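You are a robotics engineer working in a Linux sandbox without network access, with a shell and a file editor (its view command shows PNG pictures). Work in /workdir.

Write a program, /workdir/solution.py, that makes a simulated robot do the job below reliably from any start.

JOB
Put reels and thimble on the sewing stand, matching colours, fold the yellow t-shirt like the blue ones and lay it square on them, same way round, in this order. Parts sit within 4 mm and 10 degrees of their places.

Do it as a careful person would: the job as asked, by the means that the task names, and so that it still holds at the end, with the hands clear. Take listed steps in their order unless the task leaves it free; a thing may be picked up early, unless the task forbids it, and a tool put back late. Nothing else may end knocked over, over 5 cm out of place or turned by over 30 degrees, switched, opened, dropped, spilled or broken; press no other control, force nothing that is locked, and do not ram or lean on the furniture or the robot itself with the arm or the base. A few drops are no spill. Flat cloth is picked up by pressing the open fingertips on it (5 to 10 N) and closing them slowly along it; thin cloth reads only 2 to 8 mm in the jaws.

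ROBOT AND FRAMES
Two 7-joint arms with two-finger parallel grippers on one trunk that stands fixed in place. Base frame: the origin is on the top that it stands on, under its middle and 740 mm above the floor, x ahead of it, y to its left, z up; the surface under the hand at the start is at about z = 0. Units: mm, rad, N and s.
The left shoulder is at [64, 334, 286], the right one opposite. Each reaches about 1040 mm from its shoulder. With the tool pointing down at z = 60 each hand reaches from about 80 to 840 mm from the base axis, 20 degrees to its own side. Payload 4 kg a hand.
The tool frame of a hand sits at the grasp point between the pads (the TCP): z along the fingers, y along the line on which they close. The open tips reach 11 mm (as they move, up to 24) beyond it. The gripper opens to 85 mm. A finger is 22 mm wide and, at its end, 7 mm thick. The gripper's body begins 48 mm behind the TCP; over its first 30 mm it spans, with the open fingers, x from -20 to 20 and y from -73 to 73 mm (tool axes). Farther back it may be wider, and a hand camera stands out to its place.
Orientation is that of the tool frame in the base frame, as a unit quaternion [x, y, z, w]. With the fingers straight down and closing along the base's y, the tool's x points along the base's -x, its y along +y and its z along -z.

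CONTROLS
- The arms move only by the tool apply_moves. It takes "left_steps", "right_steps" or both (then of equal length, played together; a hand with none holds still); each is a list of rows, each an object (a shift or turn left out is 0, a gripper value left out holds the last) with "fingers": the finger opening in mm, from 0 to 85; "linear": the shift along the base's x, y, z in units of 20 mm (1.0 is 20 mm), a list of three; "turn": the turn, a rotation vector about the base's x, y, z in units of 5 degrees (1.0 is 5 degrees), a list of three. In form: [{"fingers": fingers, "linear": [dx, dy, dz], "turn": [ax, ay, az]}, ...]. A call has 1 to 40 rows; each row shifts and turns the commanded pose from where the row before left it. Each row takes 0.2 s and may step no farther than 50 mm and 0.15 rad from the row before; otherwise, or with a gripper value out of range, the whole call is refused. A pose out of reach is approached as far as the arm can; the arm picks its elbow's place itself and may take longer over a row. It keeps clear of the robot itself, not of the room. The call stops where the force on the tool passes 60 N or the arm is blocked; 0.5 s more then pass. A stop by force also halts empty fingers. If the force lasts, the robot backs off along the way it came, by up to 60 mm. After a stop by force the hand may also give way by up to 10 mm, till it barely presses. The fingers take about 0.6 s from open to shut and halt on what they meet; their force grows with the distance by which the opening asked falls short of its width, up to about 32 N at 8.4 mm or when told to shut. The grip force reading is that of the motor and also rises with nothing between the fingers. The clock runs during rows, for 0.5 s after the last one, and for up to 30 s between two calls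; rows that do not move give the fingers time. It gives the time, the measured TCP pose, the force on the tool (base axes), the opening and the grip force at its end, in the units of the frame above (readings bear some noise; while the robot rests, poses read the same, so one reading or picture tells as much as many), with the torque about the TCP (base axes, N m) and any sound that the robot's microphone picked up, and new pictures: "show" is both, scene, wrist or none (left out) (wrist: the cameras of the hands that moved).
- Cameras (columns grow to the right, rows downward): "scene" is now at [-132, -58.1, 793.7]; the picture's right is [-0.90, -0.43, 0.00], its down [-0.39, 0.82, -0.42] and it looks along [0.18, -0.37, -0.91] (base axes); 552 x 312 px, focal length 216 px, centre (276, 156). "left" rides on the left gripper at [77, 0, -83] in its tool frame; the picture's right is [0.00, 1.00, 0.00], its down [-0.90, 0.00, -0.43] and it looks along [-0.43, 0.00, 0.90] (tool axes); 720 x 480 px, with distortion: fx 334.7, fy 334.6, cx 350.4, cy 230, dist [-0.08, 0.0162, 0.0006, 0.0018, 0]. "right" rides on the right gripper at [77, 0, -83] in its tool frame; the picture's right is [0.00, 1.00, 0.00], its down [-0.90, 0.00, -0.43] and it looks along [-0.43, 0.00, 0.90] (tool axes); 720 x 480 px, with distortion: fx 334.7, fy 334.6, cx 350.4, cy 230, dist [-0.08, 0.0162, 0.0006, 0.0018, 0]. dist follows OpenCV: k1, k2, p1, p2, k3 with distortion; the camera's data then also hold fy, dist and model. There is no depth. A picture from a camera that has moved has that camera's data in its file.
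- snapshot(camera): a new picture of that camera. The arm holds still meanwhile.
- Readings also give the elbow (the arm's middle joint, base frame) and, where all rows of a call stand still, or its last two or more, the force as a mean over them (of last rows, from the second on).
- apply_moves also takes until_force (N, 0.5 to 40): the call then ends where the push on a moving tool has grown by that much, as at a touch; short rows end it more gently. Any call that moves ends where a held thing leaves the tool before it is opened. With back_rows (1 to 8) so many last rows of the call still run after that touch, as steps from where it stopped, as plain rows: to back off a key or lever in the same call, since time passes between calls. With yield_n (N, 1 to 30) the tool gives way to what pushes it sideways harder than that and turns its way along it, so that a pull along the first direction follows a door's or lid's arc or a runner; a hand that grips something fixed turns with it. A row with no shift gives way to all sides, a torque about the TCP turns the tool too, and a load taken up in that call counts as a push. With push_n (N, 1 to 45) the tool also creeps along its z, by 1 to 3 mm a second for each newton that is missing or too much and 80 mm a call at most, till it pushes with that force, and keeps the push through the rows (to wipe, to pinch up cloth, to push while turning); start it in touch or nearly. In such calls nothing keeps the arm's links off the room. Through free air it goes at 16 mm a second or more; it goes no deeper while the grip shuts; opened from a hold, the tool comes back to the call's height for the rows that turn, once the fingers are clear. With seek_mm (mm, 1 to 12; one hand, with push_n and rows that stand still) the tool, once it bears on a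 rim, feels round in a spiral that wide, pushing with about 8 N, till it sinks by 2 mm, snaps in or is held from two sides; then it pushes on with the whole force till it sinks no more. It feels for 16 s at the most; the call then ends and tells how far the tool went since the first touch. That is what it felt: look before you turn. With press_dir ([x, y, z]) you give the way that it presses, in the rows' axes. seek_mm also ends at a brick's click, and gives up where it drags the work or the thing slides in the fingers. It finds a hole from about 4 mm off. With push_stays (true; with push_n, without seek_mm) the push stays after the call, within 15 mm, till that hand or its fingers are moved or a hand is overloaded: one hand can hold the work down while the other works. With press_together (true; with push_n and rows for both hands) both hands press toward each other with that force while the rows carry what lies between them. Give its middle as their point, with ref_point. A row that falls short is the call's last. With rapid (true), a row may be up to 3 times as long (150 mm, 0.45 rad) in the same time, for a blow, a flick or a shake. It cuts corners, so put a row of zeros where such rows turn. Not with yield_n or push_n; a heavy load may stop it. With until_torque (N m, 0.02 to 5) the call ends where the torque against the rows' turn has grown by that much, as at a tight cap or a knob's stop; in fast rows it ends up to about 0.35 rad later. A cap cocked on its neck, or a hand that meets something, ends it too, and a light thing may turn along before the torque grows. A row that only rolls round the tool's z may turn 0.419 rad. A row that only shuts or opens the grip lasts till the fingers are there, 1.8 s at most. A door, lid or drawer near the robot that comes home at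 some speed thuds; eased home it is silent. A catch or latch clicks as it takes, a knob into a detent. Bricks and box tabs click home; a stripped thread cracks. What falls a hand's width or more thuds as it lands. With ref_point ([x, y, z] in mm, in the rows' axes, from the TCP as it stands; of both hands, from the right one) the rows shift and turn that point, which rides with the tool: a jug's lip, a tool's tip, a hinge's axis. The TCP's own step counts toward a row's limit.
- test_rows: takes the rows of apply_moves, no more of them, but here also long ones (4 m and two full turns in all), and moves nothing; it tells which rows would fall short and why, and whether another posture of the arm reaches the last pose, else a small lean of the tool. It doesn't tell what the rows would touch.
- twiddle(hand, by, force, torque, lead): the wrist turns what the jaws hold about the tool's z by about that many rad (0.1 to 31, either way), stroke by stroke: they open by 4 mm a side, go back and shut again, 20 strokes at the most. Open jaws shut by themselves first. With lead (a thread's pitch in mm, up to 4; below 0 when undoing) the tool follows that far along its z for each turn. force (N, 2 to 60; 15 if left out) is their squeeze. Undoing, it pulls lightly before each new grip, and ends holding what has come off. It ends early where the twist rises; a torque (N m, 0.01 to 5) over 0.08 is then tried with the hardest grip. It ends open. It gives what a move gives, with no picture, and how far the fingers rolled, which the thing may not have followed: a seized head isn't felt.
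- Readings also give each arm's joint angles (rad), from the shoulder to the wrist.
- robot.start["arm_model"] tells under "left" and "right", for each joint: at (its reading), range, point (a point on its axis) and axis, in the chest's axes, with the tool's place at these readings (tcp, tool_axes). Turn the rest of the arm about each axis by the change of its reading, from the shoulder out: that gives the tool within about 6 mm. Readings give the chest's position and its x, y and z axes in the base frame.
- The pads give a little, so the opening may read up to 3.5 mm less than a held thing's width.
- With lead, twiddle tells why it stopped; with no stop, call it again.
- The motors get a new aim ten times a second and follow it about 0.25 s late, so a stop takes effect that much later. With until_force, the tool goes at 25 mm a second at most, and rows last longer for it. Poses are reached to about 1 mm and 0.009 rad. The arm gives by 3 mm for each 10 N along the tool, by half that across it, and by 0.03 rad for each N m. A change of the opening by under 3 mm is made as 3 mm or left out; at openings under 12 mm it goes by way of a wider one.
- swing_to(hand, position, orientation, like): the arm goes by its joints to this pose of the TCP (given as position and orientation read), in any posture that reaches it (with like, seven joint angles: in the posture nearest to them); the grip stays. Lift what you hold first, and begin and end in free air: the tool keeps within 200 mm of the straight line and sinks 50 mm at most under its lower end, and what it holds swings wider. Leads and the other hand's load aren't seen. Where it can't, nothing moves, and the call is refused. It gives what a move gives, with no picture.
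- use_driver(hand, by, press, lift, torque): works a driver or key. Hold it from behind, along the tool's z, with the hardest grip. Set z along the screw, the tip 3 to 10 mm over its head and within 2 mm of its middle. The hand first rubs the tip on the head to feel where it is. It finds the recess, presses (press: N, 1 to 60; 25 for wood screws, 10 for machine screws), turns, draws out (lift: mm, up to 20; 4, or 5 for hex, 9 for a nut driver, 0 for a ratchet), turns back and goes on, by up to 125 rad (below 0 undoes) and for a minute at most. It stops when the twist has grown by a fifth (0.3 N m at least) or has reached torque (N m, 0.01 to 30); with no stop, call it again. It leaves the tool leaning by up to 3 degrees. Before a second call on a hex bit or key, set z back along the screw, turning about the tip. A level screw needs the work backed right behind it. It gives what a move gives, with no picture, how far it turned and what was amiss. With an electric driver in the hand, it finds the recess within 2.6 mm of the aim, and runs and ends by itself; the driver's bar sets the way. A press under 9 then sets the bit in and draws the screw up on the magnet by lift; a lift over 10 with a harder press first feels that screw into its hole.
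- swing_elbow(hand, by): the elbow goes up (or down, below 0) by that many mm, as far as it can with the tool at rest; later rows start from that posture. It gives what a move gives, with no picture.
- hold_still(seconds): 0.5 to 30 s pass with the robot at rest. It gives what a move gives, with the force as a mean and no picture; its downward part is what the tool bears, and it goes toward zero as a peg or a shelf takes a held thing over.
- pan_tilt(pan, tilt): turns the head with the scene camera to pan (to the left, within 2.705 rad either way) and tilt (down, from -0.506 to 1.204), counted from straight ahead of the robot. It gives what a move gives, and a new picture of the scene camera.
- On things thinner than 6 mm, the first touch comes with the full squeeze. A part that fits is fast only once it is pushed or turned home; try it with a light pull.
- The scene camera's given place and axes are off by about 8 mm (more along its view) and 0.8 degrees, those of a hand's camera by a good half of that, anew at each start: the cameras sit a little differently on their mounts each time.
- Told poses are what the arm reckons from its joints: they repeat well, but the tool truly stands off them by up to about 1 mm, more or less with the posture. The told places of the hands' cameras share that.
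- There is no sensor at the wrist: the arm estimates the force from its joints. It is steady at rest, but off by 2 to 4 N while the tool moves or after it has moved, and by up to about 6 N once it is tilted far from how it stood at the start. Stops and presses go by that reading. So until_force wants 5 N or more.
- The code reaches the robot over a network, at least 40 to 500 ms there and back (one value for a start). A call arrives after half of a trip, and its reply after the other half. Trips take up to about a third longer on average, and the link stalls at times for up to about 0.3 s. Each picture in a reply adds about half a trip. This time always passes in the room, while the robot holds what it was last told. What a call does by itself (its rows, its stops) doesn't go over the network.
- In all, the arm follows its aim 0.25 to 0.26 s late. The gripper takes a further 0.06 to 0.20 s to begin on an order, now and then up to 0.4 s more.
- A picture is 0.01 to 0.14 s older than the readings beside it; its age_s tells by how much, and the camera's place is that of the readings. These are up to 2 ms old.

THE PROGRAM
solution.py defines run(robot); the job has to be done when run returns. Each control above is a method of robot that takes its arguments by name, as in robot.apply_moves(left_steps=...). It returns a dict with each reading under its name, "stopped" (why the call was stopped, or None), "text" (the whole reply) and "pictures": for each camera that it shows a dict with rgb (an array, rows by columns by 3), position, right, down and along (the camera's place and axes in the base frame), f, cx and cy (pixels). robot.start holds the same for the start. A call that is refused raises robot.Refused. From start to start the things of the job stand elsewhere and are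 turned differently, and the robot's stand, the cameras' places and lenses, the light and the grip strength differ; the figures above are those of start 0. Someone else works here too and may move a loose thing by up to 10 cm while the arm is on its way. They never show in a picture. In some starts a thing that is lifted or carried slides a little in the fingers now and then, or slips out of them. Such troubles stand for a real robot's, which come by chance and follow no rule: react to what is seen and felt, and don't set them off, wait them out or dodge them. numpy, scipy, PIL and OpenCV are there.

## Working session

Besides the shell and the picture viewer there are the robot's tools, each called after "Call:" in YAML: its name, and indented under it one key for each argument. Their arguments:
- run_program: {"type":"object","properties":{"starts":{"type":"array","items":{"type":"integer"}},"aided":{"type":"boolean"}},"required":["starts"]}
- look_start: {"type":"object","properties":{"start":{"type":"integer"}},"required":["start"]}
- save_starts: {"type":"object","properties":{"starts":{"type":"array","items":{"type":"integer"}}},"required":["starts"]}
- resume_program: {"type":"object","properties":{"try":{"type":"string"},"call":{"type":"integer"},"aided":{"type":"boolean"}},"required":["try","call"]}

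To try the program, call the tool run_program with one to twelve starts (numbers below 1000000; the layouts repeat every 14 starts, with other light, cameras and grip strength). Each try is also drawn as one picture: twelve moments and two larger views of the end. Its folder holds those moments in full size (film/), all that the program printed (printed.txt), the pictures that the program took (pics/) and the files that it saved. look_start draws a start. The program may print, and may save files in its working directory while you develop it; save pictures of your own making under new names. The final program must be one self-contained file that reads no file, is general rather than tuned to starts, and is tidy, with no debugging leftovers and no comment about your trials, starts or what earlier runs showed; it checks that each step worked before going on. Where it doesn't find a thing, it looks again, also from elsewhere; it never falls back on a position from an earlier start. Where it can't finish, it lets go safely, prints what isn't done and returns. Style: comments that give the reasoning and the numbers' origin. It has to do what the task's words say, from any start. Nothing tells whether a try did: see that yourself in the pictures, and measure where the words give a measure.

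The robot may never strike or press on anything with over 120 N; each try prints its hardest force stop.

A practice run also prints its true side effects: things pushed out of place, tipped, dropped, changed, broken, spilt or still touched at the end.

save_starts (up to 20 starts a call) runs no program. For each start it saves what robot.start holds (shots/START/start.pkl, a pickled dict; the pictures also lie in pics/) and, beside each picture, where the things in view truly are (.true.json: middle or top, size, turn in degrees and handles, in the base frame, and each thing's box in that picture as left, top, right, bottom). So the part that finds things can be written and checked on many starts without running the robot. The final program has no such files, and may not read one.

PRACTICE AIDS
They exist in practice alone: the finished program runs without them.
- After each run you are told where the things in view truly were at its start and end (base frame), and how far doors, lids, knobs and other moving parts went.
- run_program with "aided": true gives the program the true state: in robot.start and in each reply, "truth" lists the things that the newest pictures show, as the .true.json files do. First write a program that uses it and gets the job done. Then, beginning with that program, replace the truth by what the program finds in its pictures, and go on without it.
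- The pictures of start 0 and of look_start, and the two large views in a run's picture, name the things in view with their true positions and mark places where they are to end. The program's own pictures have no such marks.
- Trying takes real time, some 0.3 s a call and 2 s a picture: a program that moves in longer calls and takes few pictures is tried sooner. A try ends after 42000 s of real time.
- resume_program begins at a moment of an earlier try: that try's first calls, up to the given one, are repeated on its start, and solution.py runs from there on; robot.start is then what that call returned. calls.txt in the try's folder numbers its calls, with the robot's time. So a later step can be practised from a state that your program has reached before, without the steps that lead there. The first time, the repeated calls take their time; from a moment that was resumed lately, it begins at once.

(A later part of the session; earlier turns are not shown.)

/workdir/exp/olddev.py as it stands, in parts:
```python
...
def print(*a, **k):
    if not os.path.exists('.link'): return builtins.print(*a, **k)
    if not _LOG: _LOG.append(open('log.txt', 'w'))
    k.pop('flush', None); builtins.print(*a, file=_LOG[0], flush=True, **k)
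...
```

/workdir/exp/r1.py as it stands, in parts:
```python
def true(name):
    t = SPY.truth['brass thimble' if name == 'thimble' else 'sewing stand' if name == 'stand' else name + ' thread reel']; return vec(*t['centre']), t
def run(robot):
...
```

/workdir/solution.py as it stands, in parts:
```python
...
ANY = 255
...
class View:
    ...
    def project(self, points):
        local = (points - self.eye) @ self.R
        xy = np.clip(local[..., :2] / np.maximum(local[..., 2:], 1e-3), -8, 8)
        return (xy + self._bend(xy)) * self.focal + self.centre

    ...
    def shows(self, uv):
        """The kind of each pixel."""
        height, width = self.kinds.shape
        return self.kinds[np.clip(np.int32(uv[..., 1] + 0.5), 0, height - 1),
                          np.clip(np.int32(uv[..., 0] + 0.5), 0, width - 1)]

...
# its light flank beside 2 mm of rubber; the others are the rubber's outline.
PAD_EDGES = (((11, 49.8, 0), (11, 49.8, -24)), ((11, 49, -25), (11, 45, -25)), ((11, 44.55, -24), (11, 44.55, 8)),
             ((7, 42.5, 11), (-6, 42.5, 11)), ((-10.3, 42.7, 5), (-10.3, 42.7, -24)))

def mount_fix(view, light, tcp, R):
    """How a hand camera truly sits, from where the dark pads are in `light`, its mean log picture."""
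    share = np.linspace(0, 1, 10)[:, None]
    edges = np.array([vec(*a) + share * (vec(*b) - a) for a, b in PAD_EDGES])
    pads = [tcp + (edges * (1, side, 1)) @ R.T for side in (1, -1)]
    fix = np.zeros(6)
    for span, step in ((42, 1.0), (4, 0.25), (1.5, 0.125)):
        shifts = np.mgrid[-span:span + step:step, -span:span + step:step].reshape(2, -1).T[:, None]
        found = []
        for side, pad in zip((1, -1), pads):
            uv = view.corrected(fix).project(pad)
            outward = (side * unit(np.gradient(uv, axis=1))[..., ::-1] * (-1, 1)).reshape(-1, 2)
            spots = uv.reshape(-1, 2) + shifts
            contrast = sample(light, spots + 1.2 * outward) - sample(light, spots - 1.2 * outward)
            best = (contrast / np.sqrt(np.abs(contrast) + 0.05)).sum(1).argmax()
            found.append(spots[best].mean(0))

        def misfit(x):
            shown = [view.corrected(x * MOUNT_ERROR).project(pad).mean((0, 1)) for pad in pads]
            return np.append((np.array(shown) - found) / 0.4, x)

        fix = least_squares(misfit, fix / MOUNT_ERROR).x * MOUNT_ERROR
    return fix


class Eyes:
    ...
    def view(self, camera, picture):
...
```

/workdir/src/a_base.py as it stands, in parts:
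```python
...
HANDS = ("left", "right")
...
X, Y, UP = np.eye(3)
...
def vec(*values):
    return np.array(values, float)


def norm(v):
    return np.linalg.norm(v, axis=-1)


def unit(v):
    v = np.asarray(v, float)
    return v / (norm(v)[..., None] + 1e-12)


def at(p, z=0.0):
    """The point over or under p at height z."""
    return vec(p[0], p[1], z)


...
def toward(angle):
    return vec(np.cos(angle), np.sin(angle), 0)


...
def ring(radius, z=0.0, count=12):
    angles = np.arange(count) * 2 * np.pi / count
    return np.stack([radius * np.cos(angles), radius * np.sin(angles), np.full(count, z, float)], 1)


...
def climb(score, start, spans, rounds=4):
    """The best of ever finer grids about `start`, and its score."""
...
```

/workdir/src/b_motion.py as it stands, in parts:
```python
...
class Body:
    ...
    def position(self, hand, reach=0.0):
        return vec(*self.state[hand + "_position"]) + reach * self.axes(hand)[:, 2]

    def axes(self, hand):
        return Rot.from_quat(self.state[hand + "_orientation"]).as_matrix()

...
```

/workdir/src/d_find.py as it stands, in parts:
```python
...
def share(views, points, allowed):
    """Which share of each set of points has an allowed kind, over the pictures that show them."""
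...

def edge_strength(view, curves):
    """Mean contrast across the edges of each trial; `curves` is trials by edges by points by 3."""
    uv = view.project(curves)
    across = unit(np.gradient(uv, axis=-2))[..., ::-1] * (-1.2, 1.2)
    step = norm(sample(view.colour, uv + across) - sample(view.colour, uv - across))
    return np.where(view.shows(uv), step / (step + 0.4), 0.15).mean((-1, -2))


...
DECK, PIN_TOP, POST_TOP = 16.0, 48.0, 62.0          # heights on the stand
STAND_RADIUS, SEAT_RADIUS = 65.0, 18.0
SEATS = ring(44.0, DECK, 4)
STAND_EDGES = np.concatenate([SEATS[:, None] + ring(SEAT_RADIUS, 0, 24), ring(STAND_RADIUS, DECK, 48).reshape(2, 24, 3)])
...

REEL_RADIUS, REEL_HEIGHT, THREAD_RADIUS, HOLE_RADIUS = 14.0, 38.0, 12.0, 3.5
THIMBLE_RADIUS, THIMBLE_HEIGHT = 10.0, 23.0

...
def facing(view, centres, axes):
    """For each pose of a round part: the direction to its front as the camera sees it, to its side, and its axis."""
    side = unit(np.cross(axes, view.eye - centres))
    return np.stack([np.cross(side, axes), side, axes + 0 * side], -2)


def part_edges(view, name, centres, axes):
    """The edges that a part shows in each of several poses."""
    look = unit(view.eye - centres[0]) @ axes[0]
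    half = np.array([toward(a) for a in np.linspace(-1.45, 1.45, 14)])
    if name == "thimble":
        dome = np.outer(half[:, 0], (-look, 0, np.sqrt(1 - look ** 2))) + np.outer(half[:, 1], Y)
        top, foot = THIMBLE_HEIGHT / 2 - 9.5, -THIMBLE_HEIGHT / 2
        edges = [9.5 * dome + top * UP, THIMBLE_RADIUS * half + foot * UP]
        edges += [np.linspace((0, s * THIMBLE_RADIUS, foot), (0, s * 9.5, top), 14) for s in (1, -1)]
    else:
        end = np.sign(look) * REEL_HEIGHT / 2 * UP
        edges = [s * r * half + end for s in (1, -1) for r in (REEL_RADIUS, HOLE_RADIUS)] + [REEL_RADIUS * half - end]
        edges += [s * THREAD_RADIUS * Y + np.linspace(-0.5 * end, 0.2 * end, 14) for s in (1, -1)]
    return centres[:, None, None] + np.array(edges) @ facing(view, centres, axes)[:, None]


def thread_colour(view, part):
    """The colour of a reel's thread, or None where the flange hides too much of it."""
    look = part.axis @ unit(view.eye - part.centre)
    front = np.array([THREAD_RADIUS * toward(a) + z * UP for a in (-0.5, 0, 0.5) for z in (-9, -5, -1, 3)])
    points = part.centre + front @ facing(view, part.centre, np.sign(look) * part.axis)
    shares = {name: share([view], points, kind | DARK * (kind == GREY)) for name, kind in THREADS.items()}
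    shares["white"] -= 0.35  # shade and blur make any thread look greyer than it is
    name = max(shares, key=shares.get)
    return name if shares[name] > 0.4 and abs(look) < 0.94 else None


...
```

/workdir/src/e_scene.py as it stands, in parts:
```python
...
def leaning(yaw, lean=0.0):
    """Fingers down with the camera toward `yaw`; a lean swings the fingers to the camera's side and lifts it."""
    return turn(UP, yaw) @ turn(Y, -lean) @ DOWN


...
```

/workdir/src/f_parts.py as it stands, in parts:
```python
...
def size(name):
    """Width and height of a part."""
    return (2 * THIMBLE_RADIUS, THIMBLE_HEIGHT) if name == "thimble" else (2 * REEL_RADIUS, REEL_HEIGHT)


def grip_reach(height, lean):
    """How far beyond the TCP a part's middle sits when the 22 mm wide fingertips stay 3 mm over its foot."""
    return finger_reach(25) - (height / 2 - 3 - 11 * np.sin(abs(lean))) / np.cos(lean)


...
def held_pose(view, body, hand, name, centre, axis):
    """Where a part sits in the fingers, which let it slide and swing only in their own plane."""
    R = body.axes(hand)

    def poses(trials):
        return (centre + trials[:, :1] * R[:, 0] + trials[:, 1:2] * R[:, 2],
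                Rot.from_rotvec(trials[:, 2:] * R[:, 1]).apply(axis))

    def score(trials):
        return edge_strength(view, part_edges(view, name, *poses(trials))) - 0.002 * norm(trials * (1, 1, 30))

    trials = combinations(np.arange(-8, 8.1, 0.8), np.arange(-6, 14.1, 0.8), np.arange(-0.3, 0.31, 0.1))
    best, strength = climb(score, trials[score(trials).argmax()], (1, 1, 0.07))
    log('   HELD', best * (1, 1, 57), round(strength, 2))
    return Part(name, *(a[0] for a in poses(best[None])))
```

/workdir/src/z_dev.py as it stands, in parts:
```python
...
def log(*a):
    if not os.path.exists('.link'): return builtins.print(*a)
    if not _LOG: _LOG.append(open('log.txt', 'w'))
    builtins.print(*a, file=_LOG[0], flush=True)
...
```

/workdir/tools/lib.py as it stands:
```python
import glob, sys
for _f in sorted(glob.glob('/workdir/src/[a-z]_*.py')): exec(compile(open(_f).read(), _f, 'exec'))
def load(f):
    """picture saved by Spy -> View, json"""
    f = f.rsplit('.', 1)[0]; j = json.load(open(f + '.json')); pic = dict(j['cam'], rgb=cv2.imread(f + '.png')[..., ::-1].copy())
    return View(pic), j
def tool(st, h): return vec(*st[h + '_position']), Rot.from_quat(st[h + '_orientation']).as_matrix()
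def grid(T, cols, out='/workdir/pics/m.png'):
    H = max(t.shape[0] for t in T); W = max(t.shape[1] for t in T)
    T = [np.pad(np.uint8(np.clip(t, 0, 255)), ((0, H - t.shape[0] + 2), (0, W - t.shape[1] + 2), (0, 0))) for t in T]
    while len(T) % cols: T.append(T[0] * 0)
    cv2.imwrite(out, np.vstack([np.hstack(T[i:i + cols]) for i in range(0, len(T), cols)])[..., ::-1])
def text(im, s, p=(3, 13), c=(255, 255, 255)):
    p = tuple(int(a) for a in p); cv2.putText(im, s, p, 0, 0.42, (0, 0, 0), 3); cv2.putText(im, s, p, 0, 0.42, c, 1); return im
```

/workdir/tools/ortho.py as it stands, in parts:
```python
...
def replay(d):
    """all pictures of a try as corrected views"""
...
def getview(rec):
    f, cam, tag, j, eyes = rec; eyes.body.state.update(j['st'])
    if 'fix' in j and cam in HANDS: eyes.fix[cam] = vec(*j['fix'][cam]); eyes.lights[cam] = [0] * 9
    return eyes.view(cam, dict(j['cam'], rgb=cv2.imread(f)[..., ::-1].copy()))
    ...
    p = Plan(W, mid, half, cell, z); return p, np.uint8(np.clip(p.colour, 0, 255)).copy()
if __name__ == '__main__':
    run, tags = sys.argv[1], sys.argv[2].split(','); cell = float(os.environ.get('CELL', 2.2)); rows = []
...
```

```bash
cd /workdir; python3 - <<'EOF'
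s=open('src/c_camera.py').read()
a=s.index("PAD_EDGES = ("); b=s.index("def mount_fix")
s=s[:a]+'''PAD_EDGES = (((10.3, 49.8, -0.6), (10.3, 49.8, -24.6)), ((10.3, 49, -25.6), (10.3, 45, -25.6)),
             ((10.3, 44.55, -24.6), (10.3, 44.55, 7.4)),
             ((6.3, 42.5, 10.4), (-6.7, 42.5, 10.4)), ((-11, 42.7, 4.4), (-11, 42.7, -24.6)))


'''+s[b:]
open('src/c_camera.py','w').write(s)
s=open('src/d_find.py').read()
s=s.replace("65.0, 18.0","63.6, 18.0").replace("ring(44.0","ring(43.0").replace("14.0, 38.0, 12.0, 3.5","14.1, 38.0, 12.0, 3.1")
s=s.replace("def edge_strength(view, curves):","def edge_strength(view, curves, in_hand=False):").replace("np.where(view.shows(uv), step","np.where(view.shows(uv) | in_hand, step")
a=s.index("def part_edges"); b=s.index("def thread_colour")
s=s[:a]+'''def part_edges(view, name, centres, axes, sweep=1.45):
    """The edges that a part shows in each of several like poses, `sweep` rad to either side of its front."""
    look = np.mean((unit(view.eye - centres) * axes).sum(1))
    half = np.array([toward(a) for a in np.linspace(-sweep, sweep, 14)])
    if name == "thimble":
        dome = np.outer(half[:, 0], (-look, 0, np.sqrt(1 - look ** 2))) + np.outer(half[:, 1], Y)
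        top, foot = THIMBLE_HEIGHT / 2 - 9.5, -THIMBLE_HEIGHT / 2
        edges = [9.5 * dome + top * UP, np.sign(look) * THIMBLE_RADIUS * half + foot * UP]
        edges += [np.linspace((0, s * THIMBLE_RADIUS, foot), (0, s * 9.5, top), 14) for s in (1, -1)]
    else:
        end = np.sign(look) * REEL_HEIGHT / 2 * UP
        edges = [s * r * half + end for s in (1, -1) for r in (REEL_RADIUS, HOLE_RADIUS)]
        edges += [REEL_RADIUS * half - end, REEL_RADIUS * half + 0.84 * end, THREAD_RADIUS * half - 0.84 * end]
        edges += [s * THREAD_RADIUS * Y + np.linspace(-0.5 * end, 0.2 * end, 14) for s in (1, -1)]
    edges = edges if sweep > 1 else edges[:-2]
    return centres[:, None, None] + np.array(edges) @ facing(view, centres, axes)[:, None]


'''+s[b:]
open('src/d_find.py','w').write(s)
s=open('src/f_parts.py').read()
s=s.replace("return edge_strength(view, part_edges(view, name, *poses(trials))) - 0.002 * norm(trials * (1, 1, 30))","return edge_strength(view, part_edges(view, name, *poses(trials), 0.9), True) - 0.001 * norm(trials * (1, 1, 30))")
s=s.replace("np.arange(-8, 8.1, 0.8), np.arange(-6, 14.1, 0.8), np.arange(-0.3, 0.31, 0.1))","np.arange(-8, 8.1, 0.7), np.arange(-4, 18.1, 0.7), np.arange(-0.36, 0.37, 0.06))")
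open('src/f_parts.py','w').write(s)
s=open('tools/ortho.py').read()
s=s.replace("if 'fix' in j and cam in HANDS:","if 'fix' in j and cam in HANDS and not os.environ.get('REFIX'):")
s=s.replace("if __name__ ==",'''def zoom(v, c, parts=(), half=60, k=2, label=''):
    uv = np.int32(np.clip(v.project(c), half, vec(720, 480) - half)); im = np.uint8(np.clip((v.rgb / np.percentile(v.rgb, 90)) ** .8 * 170, 0, 255))[uv[1] - half:uv[1] + half, uv[0] - half:uv[0] + half]
    im = cv2.resize(im, None, fx=k, fy=k, interpolation=cv2.INTER_CUBIC)
    for p in parts:
        for q in ((v.project(part_edges(v, p.name, p.centre[None], p.axis[None])).reshape(-1, 2) - uv + half + .5) * k).astype(int):
            if (q >= 0).all() and (q < len(im)).all(): im[q[1], q[0]] = (0, 255, 255)
    return text(im, label)
if __name__ ==''')
open('tools/ortho.py','w').write(s)
EOF
cat > /tmp/e.py <<'EOF'
__name__='x'; exec(open('/workdir/tools/ortho.py').read())
T=[]
for s in (0,3,5,7,9,10,16):
    L=open(f'/workdir/runs/012_start{s}/log.txt').read()
    for r in replay(f'/workdir/runs/012_start{s}'):
        if r[2] in ('survey','part') and len(r[4].lights[r[1]])<6: getview(r)
        if r[2]=='stand':
            _,name,h,lean=L[L.rindex('PART ',0,L.index(os.path.basename(r[0])[:-4])):].split()[:4]; lean=float(lean)
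            v=getview(r); b=r[4].body; print(s,name[:3],lean,end='')
            c=b.position(h,grip_reach(size(name)[1],lean)); p=held_pose(v,b,h,name,c,b.axes(h)@leaning(0,lean).T@UP)
            if name=='thimble' or s in (9,10,16): T.append(zoom(v,c,[p],50 if name=='thimble' else 100,5 if name=='thimble' else 2.5,f'{s}'))
grid(T,6)
EOF
REFIX=1 python3 /tmp/e.py | paste - - -
```

```text
0 whi 0.0   HELD [-3.5 -3.2 -1.3] 0.56	0 blu 0.0   HELD [-3.2  0.2 -0.9] 0.55	0 gre 0.0   HELD [-0.9  0.4 -1.3] 0.55
0 red 0.4   HELD [ 2.   2.  -0.2] 0.52	0 thi 0.0   HELD [ -4.   -5.5 -13.6] 0.26	3 whi 0.2   HELD [-0.3 -0.7 -0.2] 0.49
3 blu 0.0   HELD [-1.   0.3  0.2] 0.48	3 gre 0.0   HELD [-3.3 -0.3 -1.5] 0.56	3 red 0.0   HELD [-0.7 -0.4 -0.5] 0.53
3 thi 0.4   HELD [ -7.9   1.1 -15.1] 0.63	5 gre 0.0   HELD [ -0.2  -1.4 -11.7] 0.16	5 red 0.2   HELD [-0.2  0.9  0.2] 0.52
5 blu 0.0   HELD [-2.2  1.1 -0.7] 0.56	5 whi 0.2   HELD [-4.7  0.4 -0.2] 0.52	5 thi 0.0   HELD [ 2.4 -2.5  3.3] 0.6
7 blu 0.0   HELD [-1.6  0.2 -0.4] 0.56	7 gre 0.2   HELD [-1.6 -0.7 -0.9] 0.51	7 red 0.2   HELD [-1.7 -0.5  0.5] 0.51
7 whi 0.0   HELD [-0.7  0.2  0.2] 0.53	9 blu 0.2   HELD [-0.7 -1.6  0. ] 0.44	9 whi 0.2   HELD [-1.3 -1.8 -0.2] 0.45
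9 red 0.0   HELD [-1.1 -1.  -0.5] 0.5	9 gre 0.2   HELD [-0.2 -0.9  0.4] 0.46	9 thi 0.2   HELD [ 3.4 -5.7 -1. ] 0.55
10 blu 0.2   HELD [-0.9  0.5 -0.5] 0.48	10 gre 0.0   HELD [ 0.   1.  -1.1] 0.57	10 whi 0.0   HELD [-0.2  0.1 -0.7] 0.53
10 red 0.2   HELD [ 2.  -2.1  2.5] 0.46	10 thi 0.2   HELD [ 3.7 -4.  -0.6] 0.53	16 gre 0.2   HELD [ 3.7 19.4  4.7] 0.45
16 red 0.0   HELD [-2.8 -1.3 -0.4] 0.49		
```

View /workdir/pics/m.png

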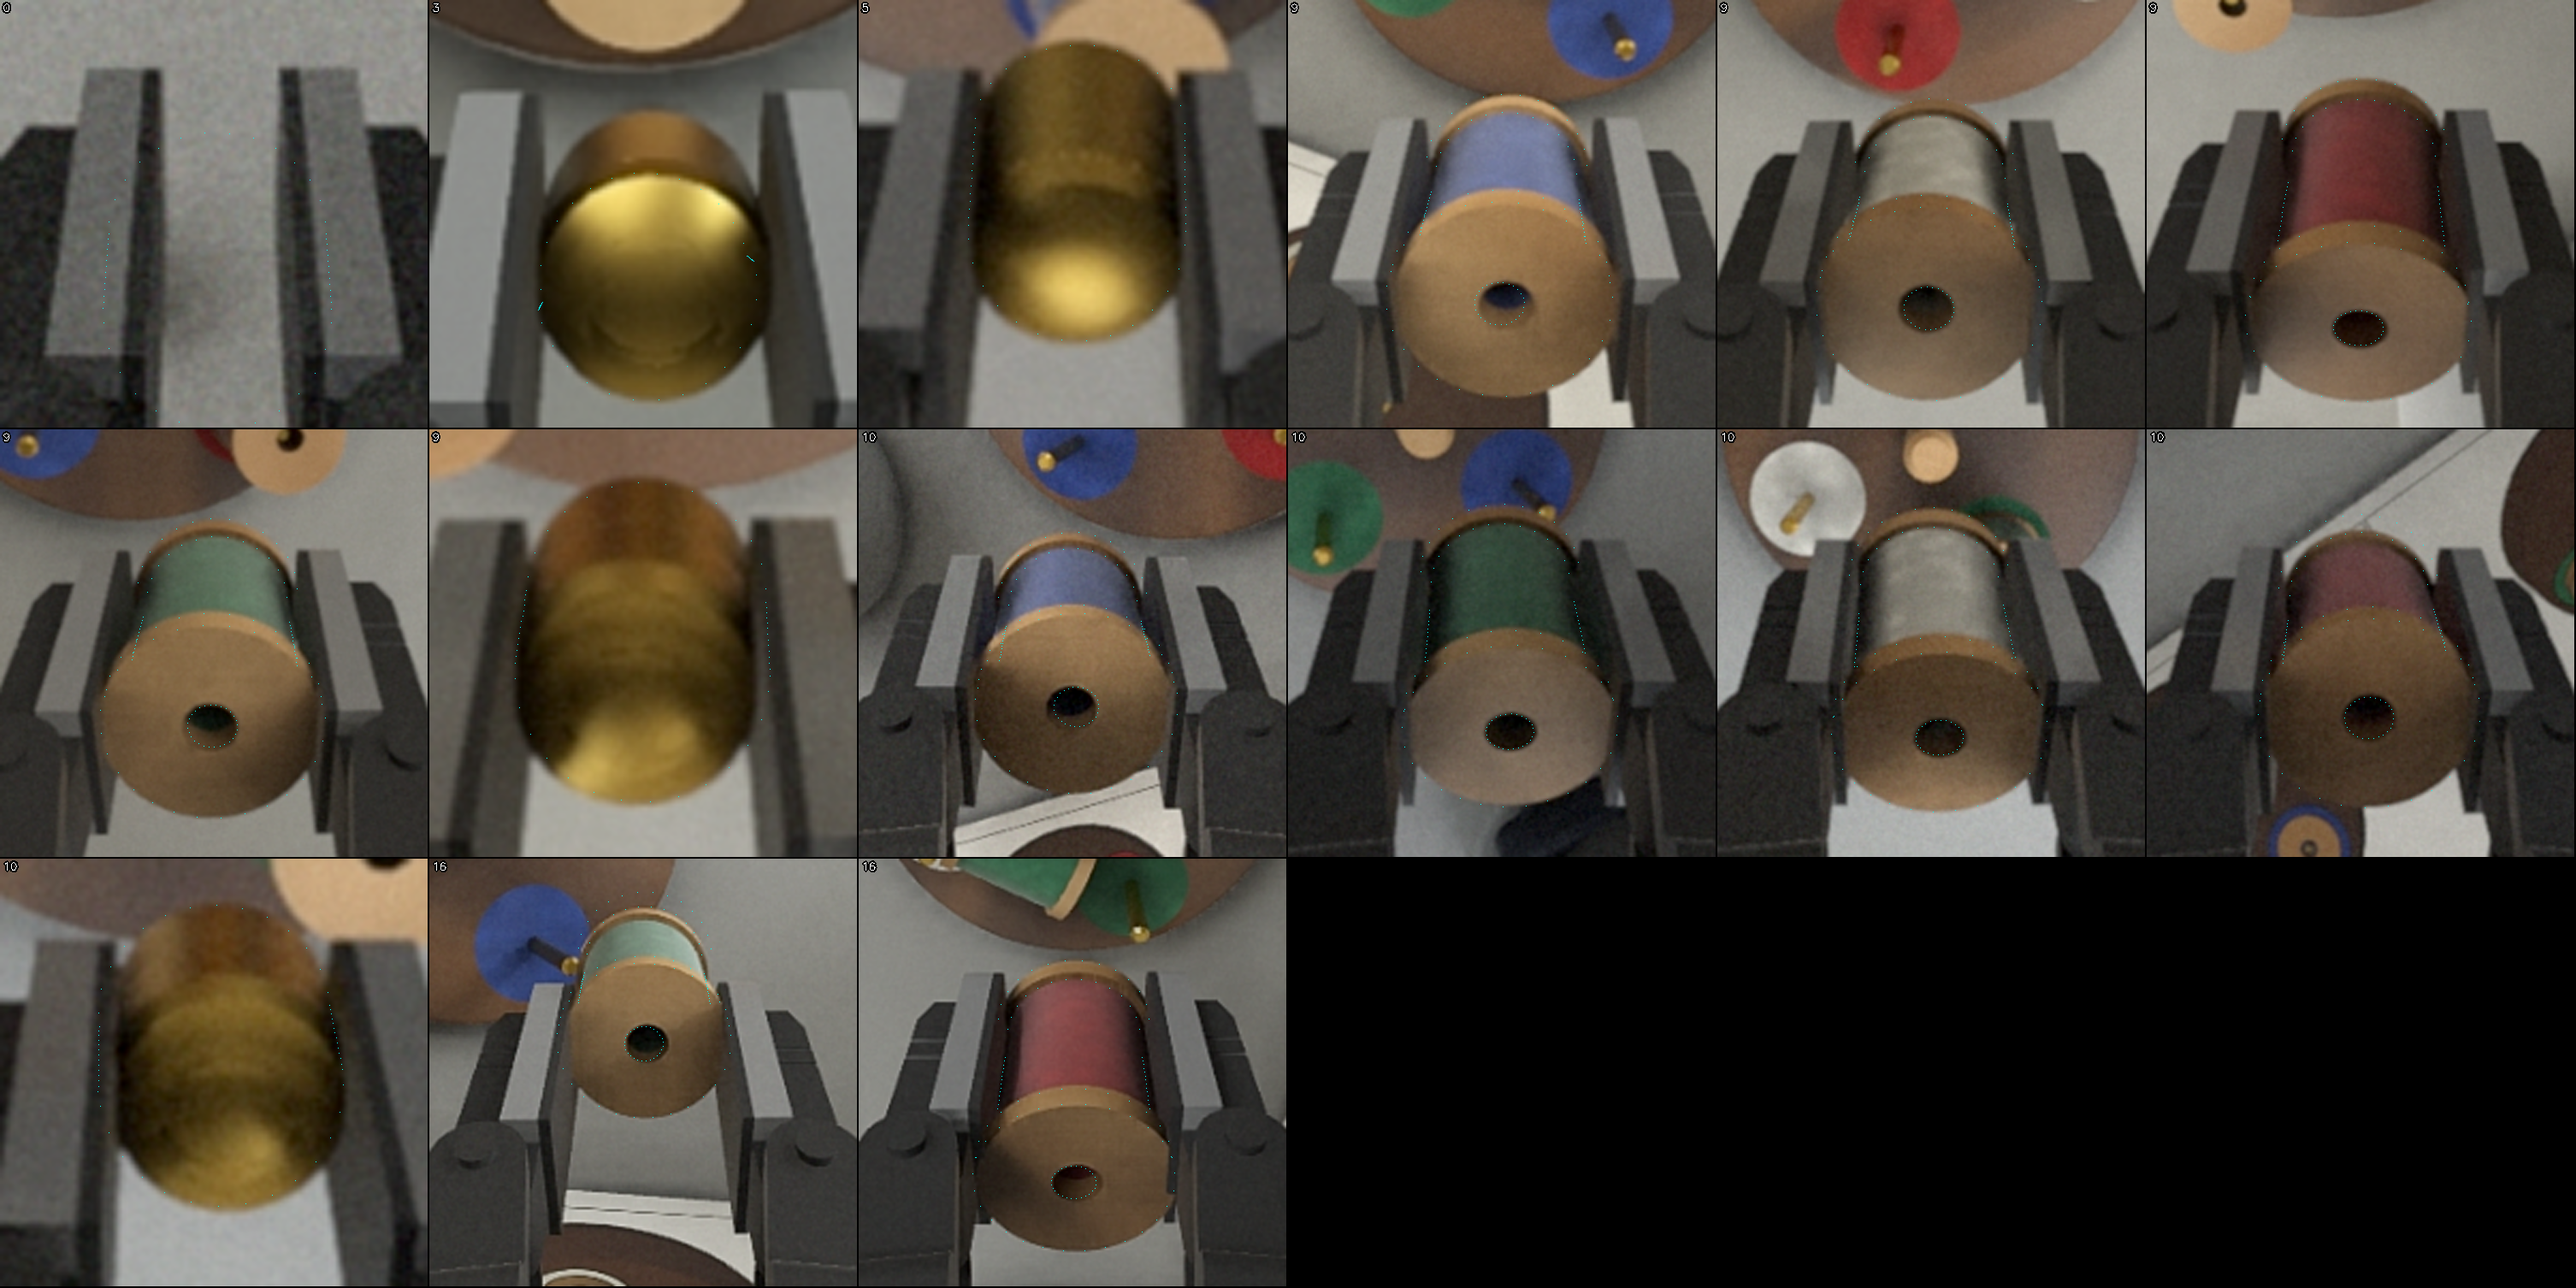

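```bash
cd /workdir; python3 - <<'EOF'
s=open('src/d_find.py').read()
a=s.index('        dome = np.outer'); b=s.index("    else:\n        end = np.sign")
s=s[:a]+'''        # The top is a flat ring with a rounded shoulder; its outline is the ring's, grown by the rounding.
        outward = np.outer(half[:, 0], (-look, 0, np.sqrt(1 - look ** 2))) + np.outer(half[:, 1], Y)
        top, foot = (THIMBLE_HEIGHT / 2 - ROUNDING) * UP, -THIMBLE_HEIGHT / 2 * UP
        edges = [top + (THIMBLE_RADIUS - ROUNDING) * unit(outward * (1, 1, 0)) + ROUNDING * outward,
                 foot + np.sign(look) * THIMBLE_RADIUS * half]
        edges += [s * THIMBLE_RADIUS * Y + np.linspace(foot, top, 14) for s in (1, -1)]
'''+s[b:]
s=s.replace("THIMBLE_RADIUS, THIMBLE_HEIGHT = 10.0, 23.0","THIMBLE_RADIUS, THIMBLE_HEIGHT, ROUNDING = 10.0, 23.0, 7.0")
open('src/d_find.py','w').write(s)
EOF
cat > /tmp/g.py <<'EOF'
__name__='x'; exec(open('/workdir/tools/ortho.py').read())
V=[];T=[]
for s in (0,3,5,7,9,10,16,36):
    for r in replay(f'/workdir/runs/012_start{s}'):
        t=r[3]['truth'].get('brass thimble')
        if r[2] in ('survey','part','close','drop'): v=getview(r)
        else: continue
        c=vec(*t['centre']) if t else None
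        if t and t['tilt']==0 and norm(v.eye-c)<215 and share([v],c+ring(12),ANY)>.9: V.append((v,c))
        if s==7 and r[2]=='part': last=v,c
        if r[2]=='drop' and s>10:
            for n,t in r[3]['truth'].items():
                c=vec(*t['centre'])
                if t.get('tilt',0)>80 and 'shirt' not in n and norm(v.eye-c)<(330 if 'thim' in n else 175): T.append(zoom(v,c,[],60,2,f'{s} {t["yaw"]}'))
res=[]
for THIMBLE_RADIUS in (9.6,10,10.4):
  for THIMBLE_HEIGHT in (23,):
    for ROUNDING in (4,5.5,7,8.5):
        f=[climb(lambda p:edge_strength(v,part_edges(v,'thimble',p,UP[None])),at(c,THIMBLE_HEIGHT/2),(3,3,0)) for v,c in V]
        res.append((np.mean([g for p,g in f]),THIMBLE_RADIUS,ROUNDING,np.mean([(p-c)@unit(at(v.eye-c)) for (p,g),(v,c) in zip(f,V)])))
np.set_printoptions(precision=3); print(len(V),np.array(sorted(res)[::-1][:5]))
T+=[zoom(v,c,[],40,3) for v,c in V[:3]+[last]]
grid(T,6)
EOF
REFIX=1 python3 /tmp/g.py
```

```text
15 [[ 0.506  9.6    7.    -0.828]
 [ 0.505  9.6    5.5   -0.48 ]
 [ 0.5    9.6    8.5   -1.342]
 [ 0.496  9.6    4.    -0.128]
 [ 0.48  10.     8.5   -1.229]]
```

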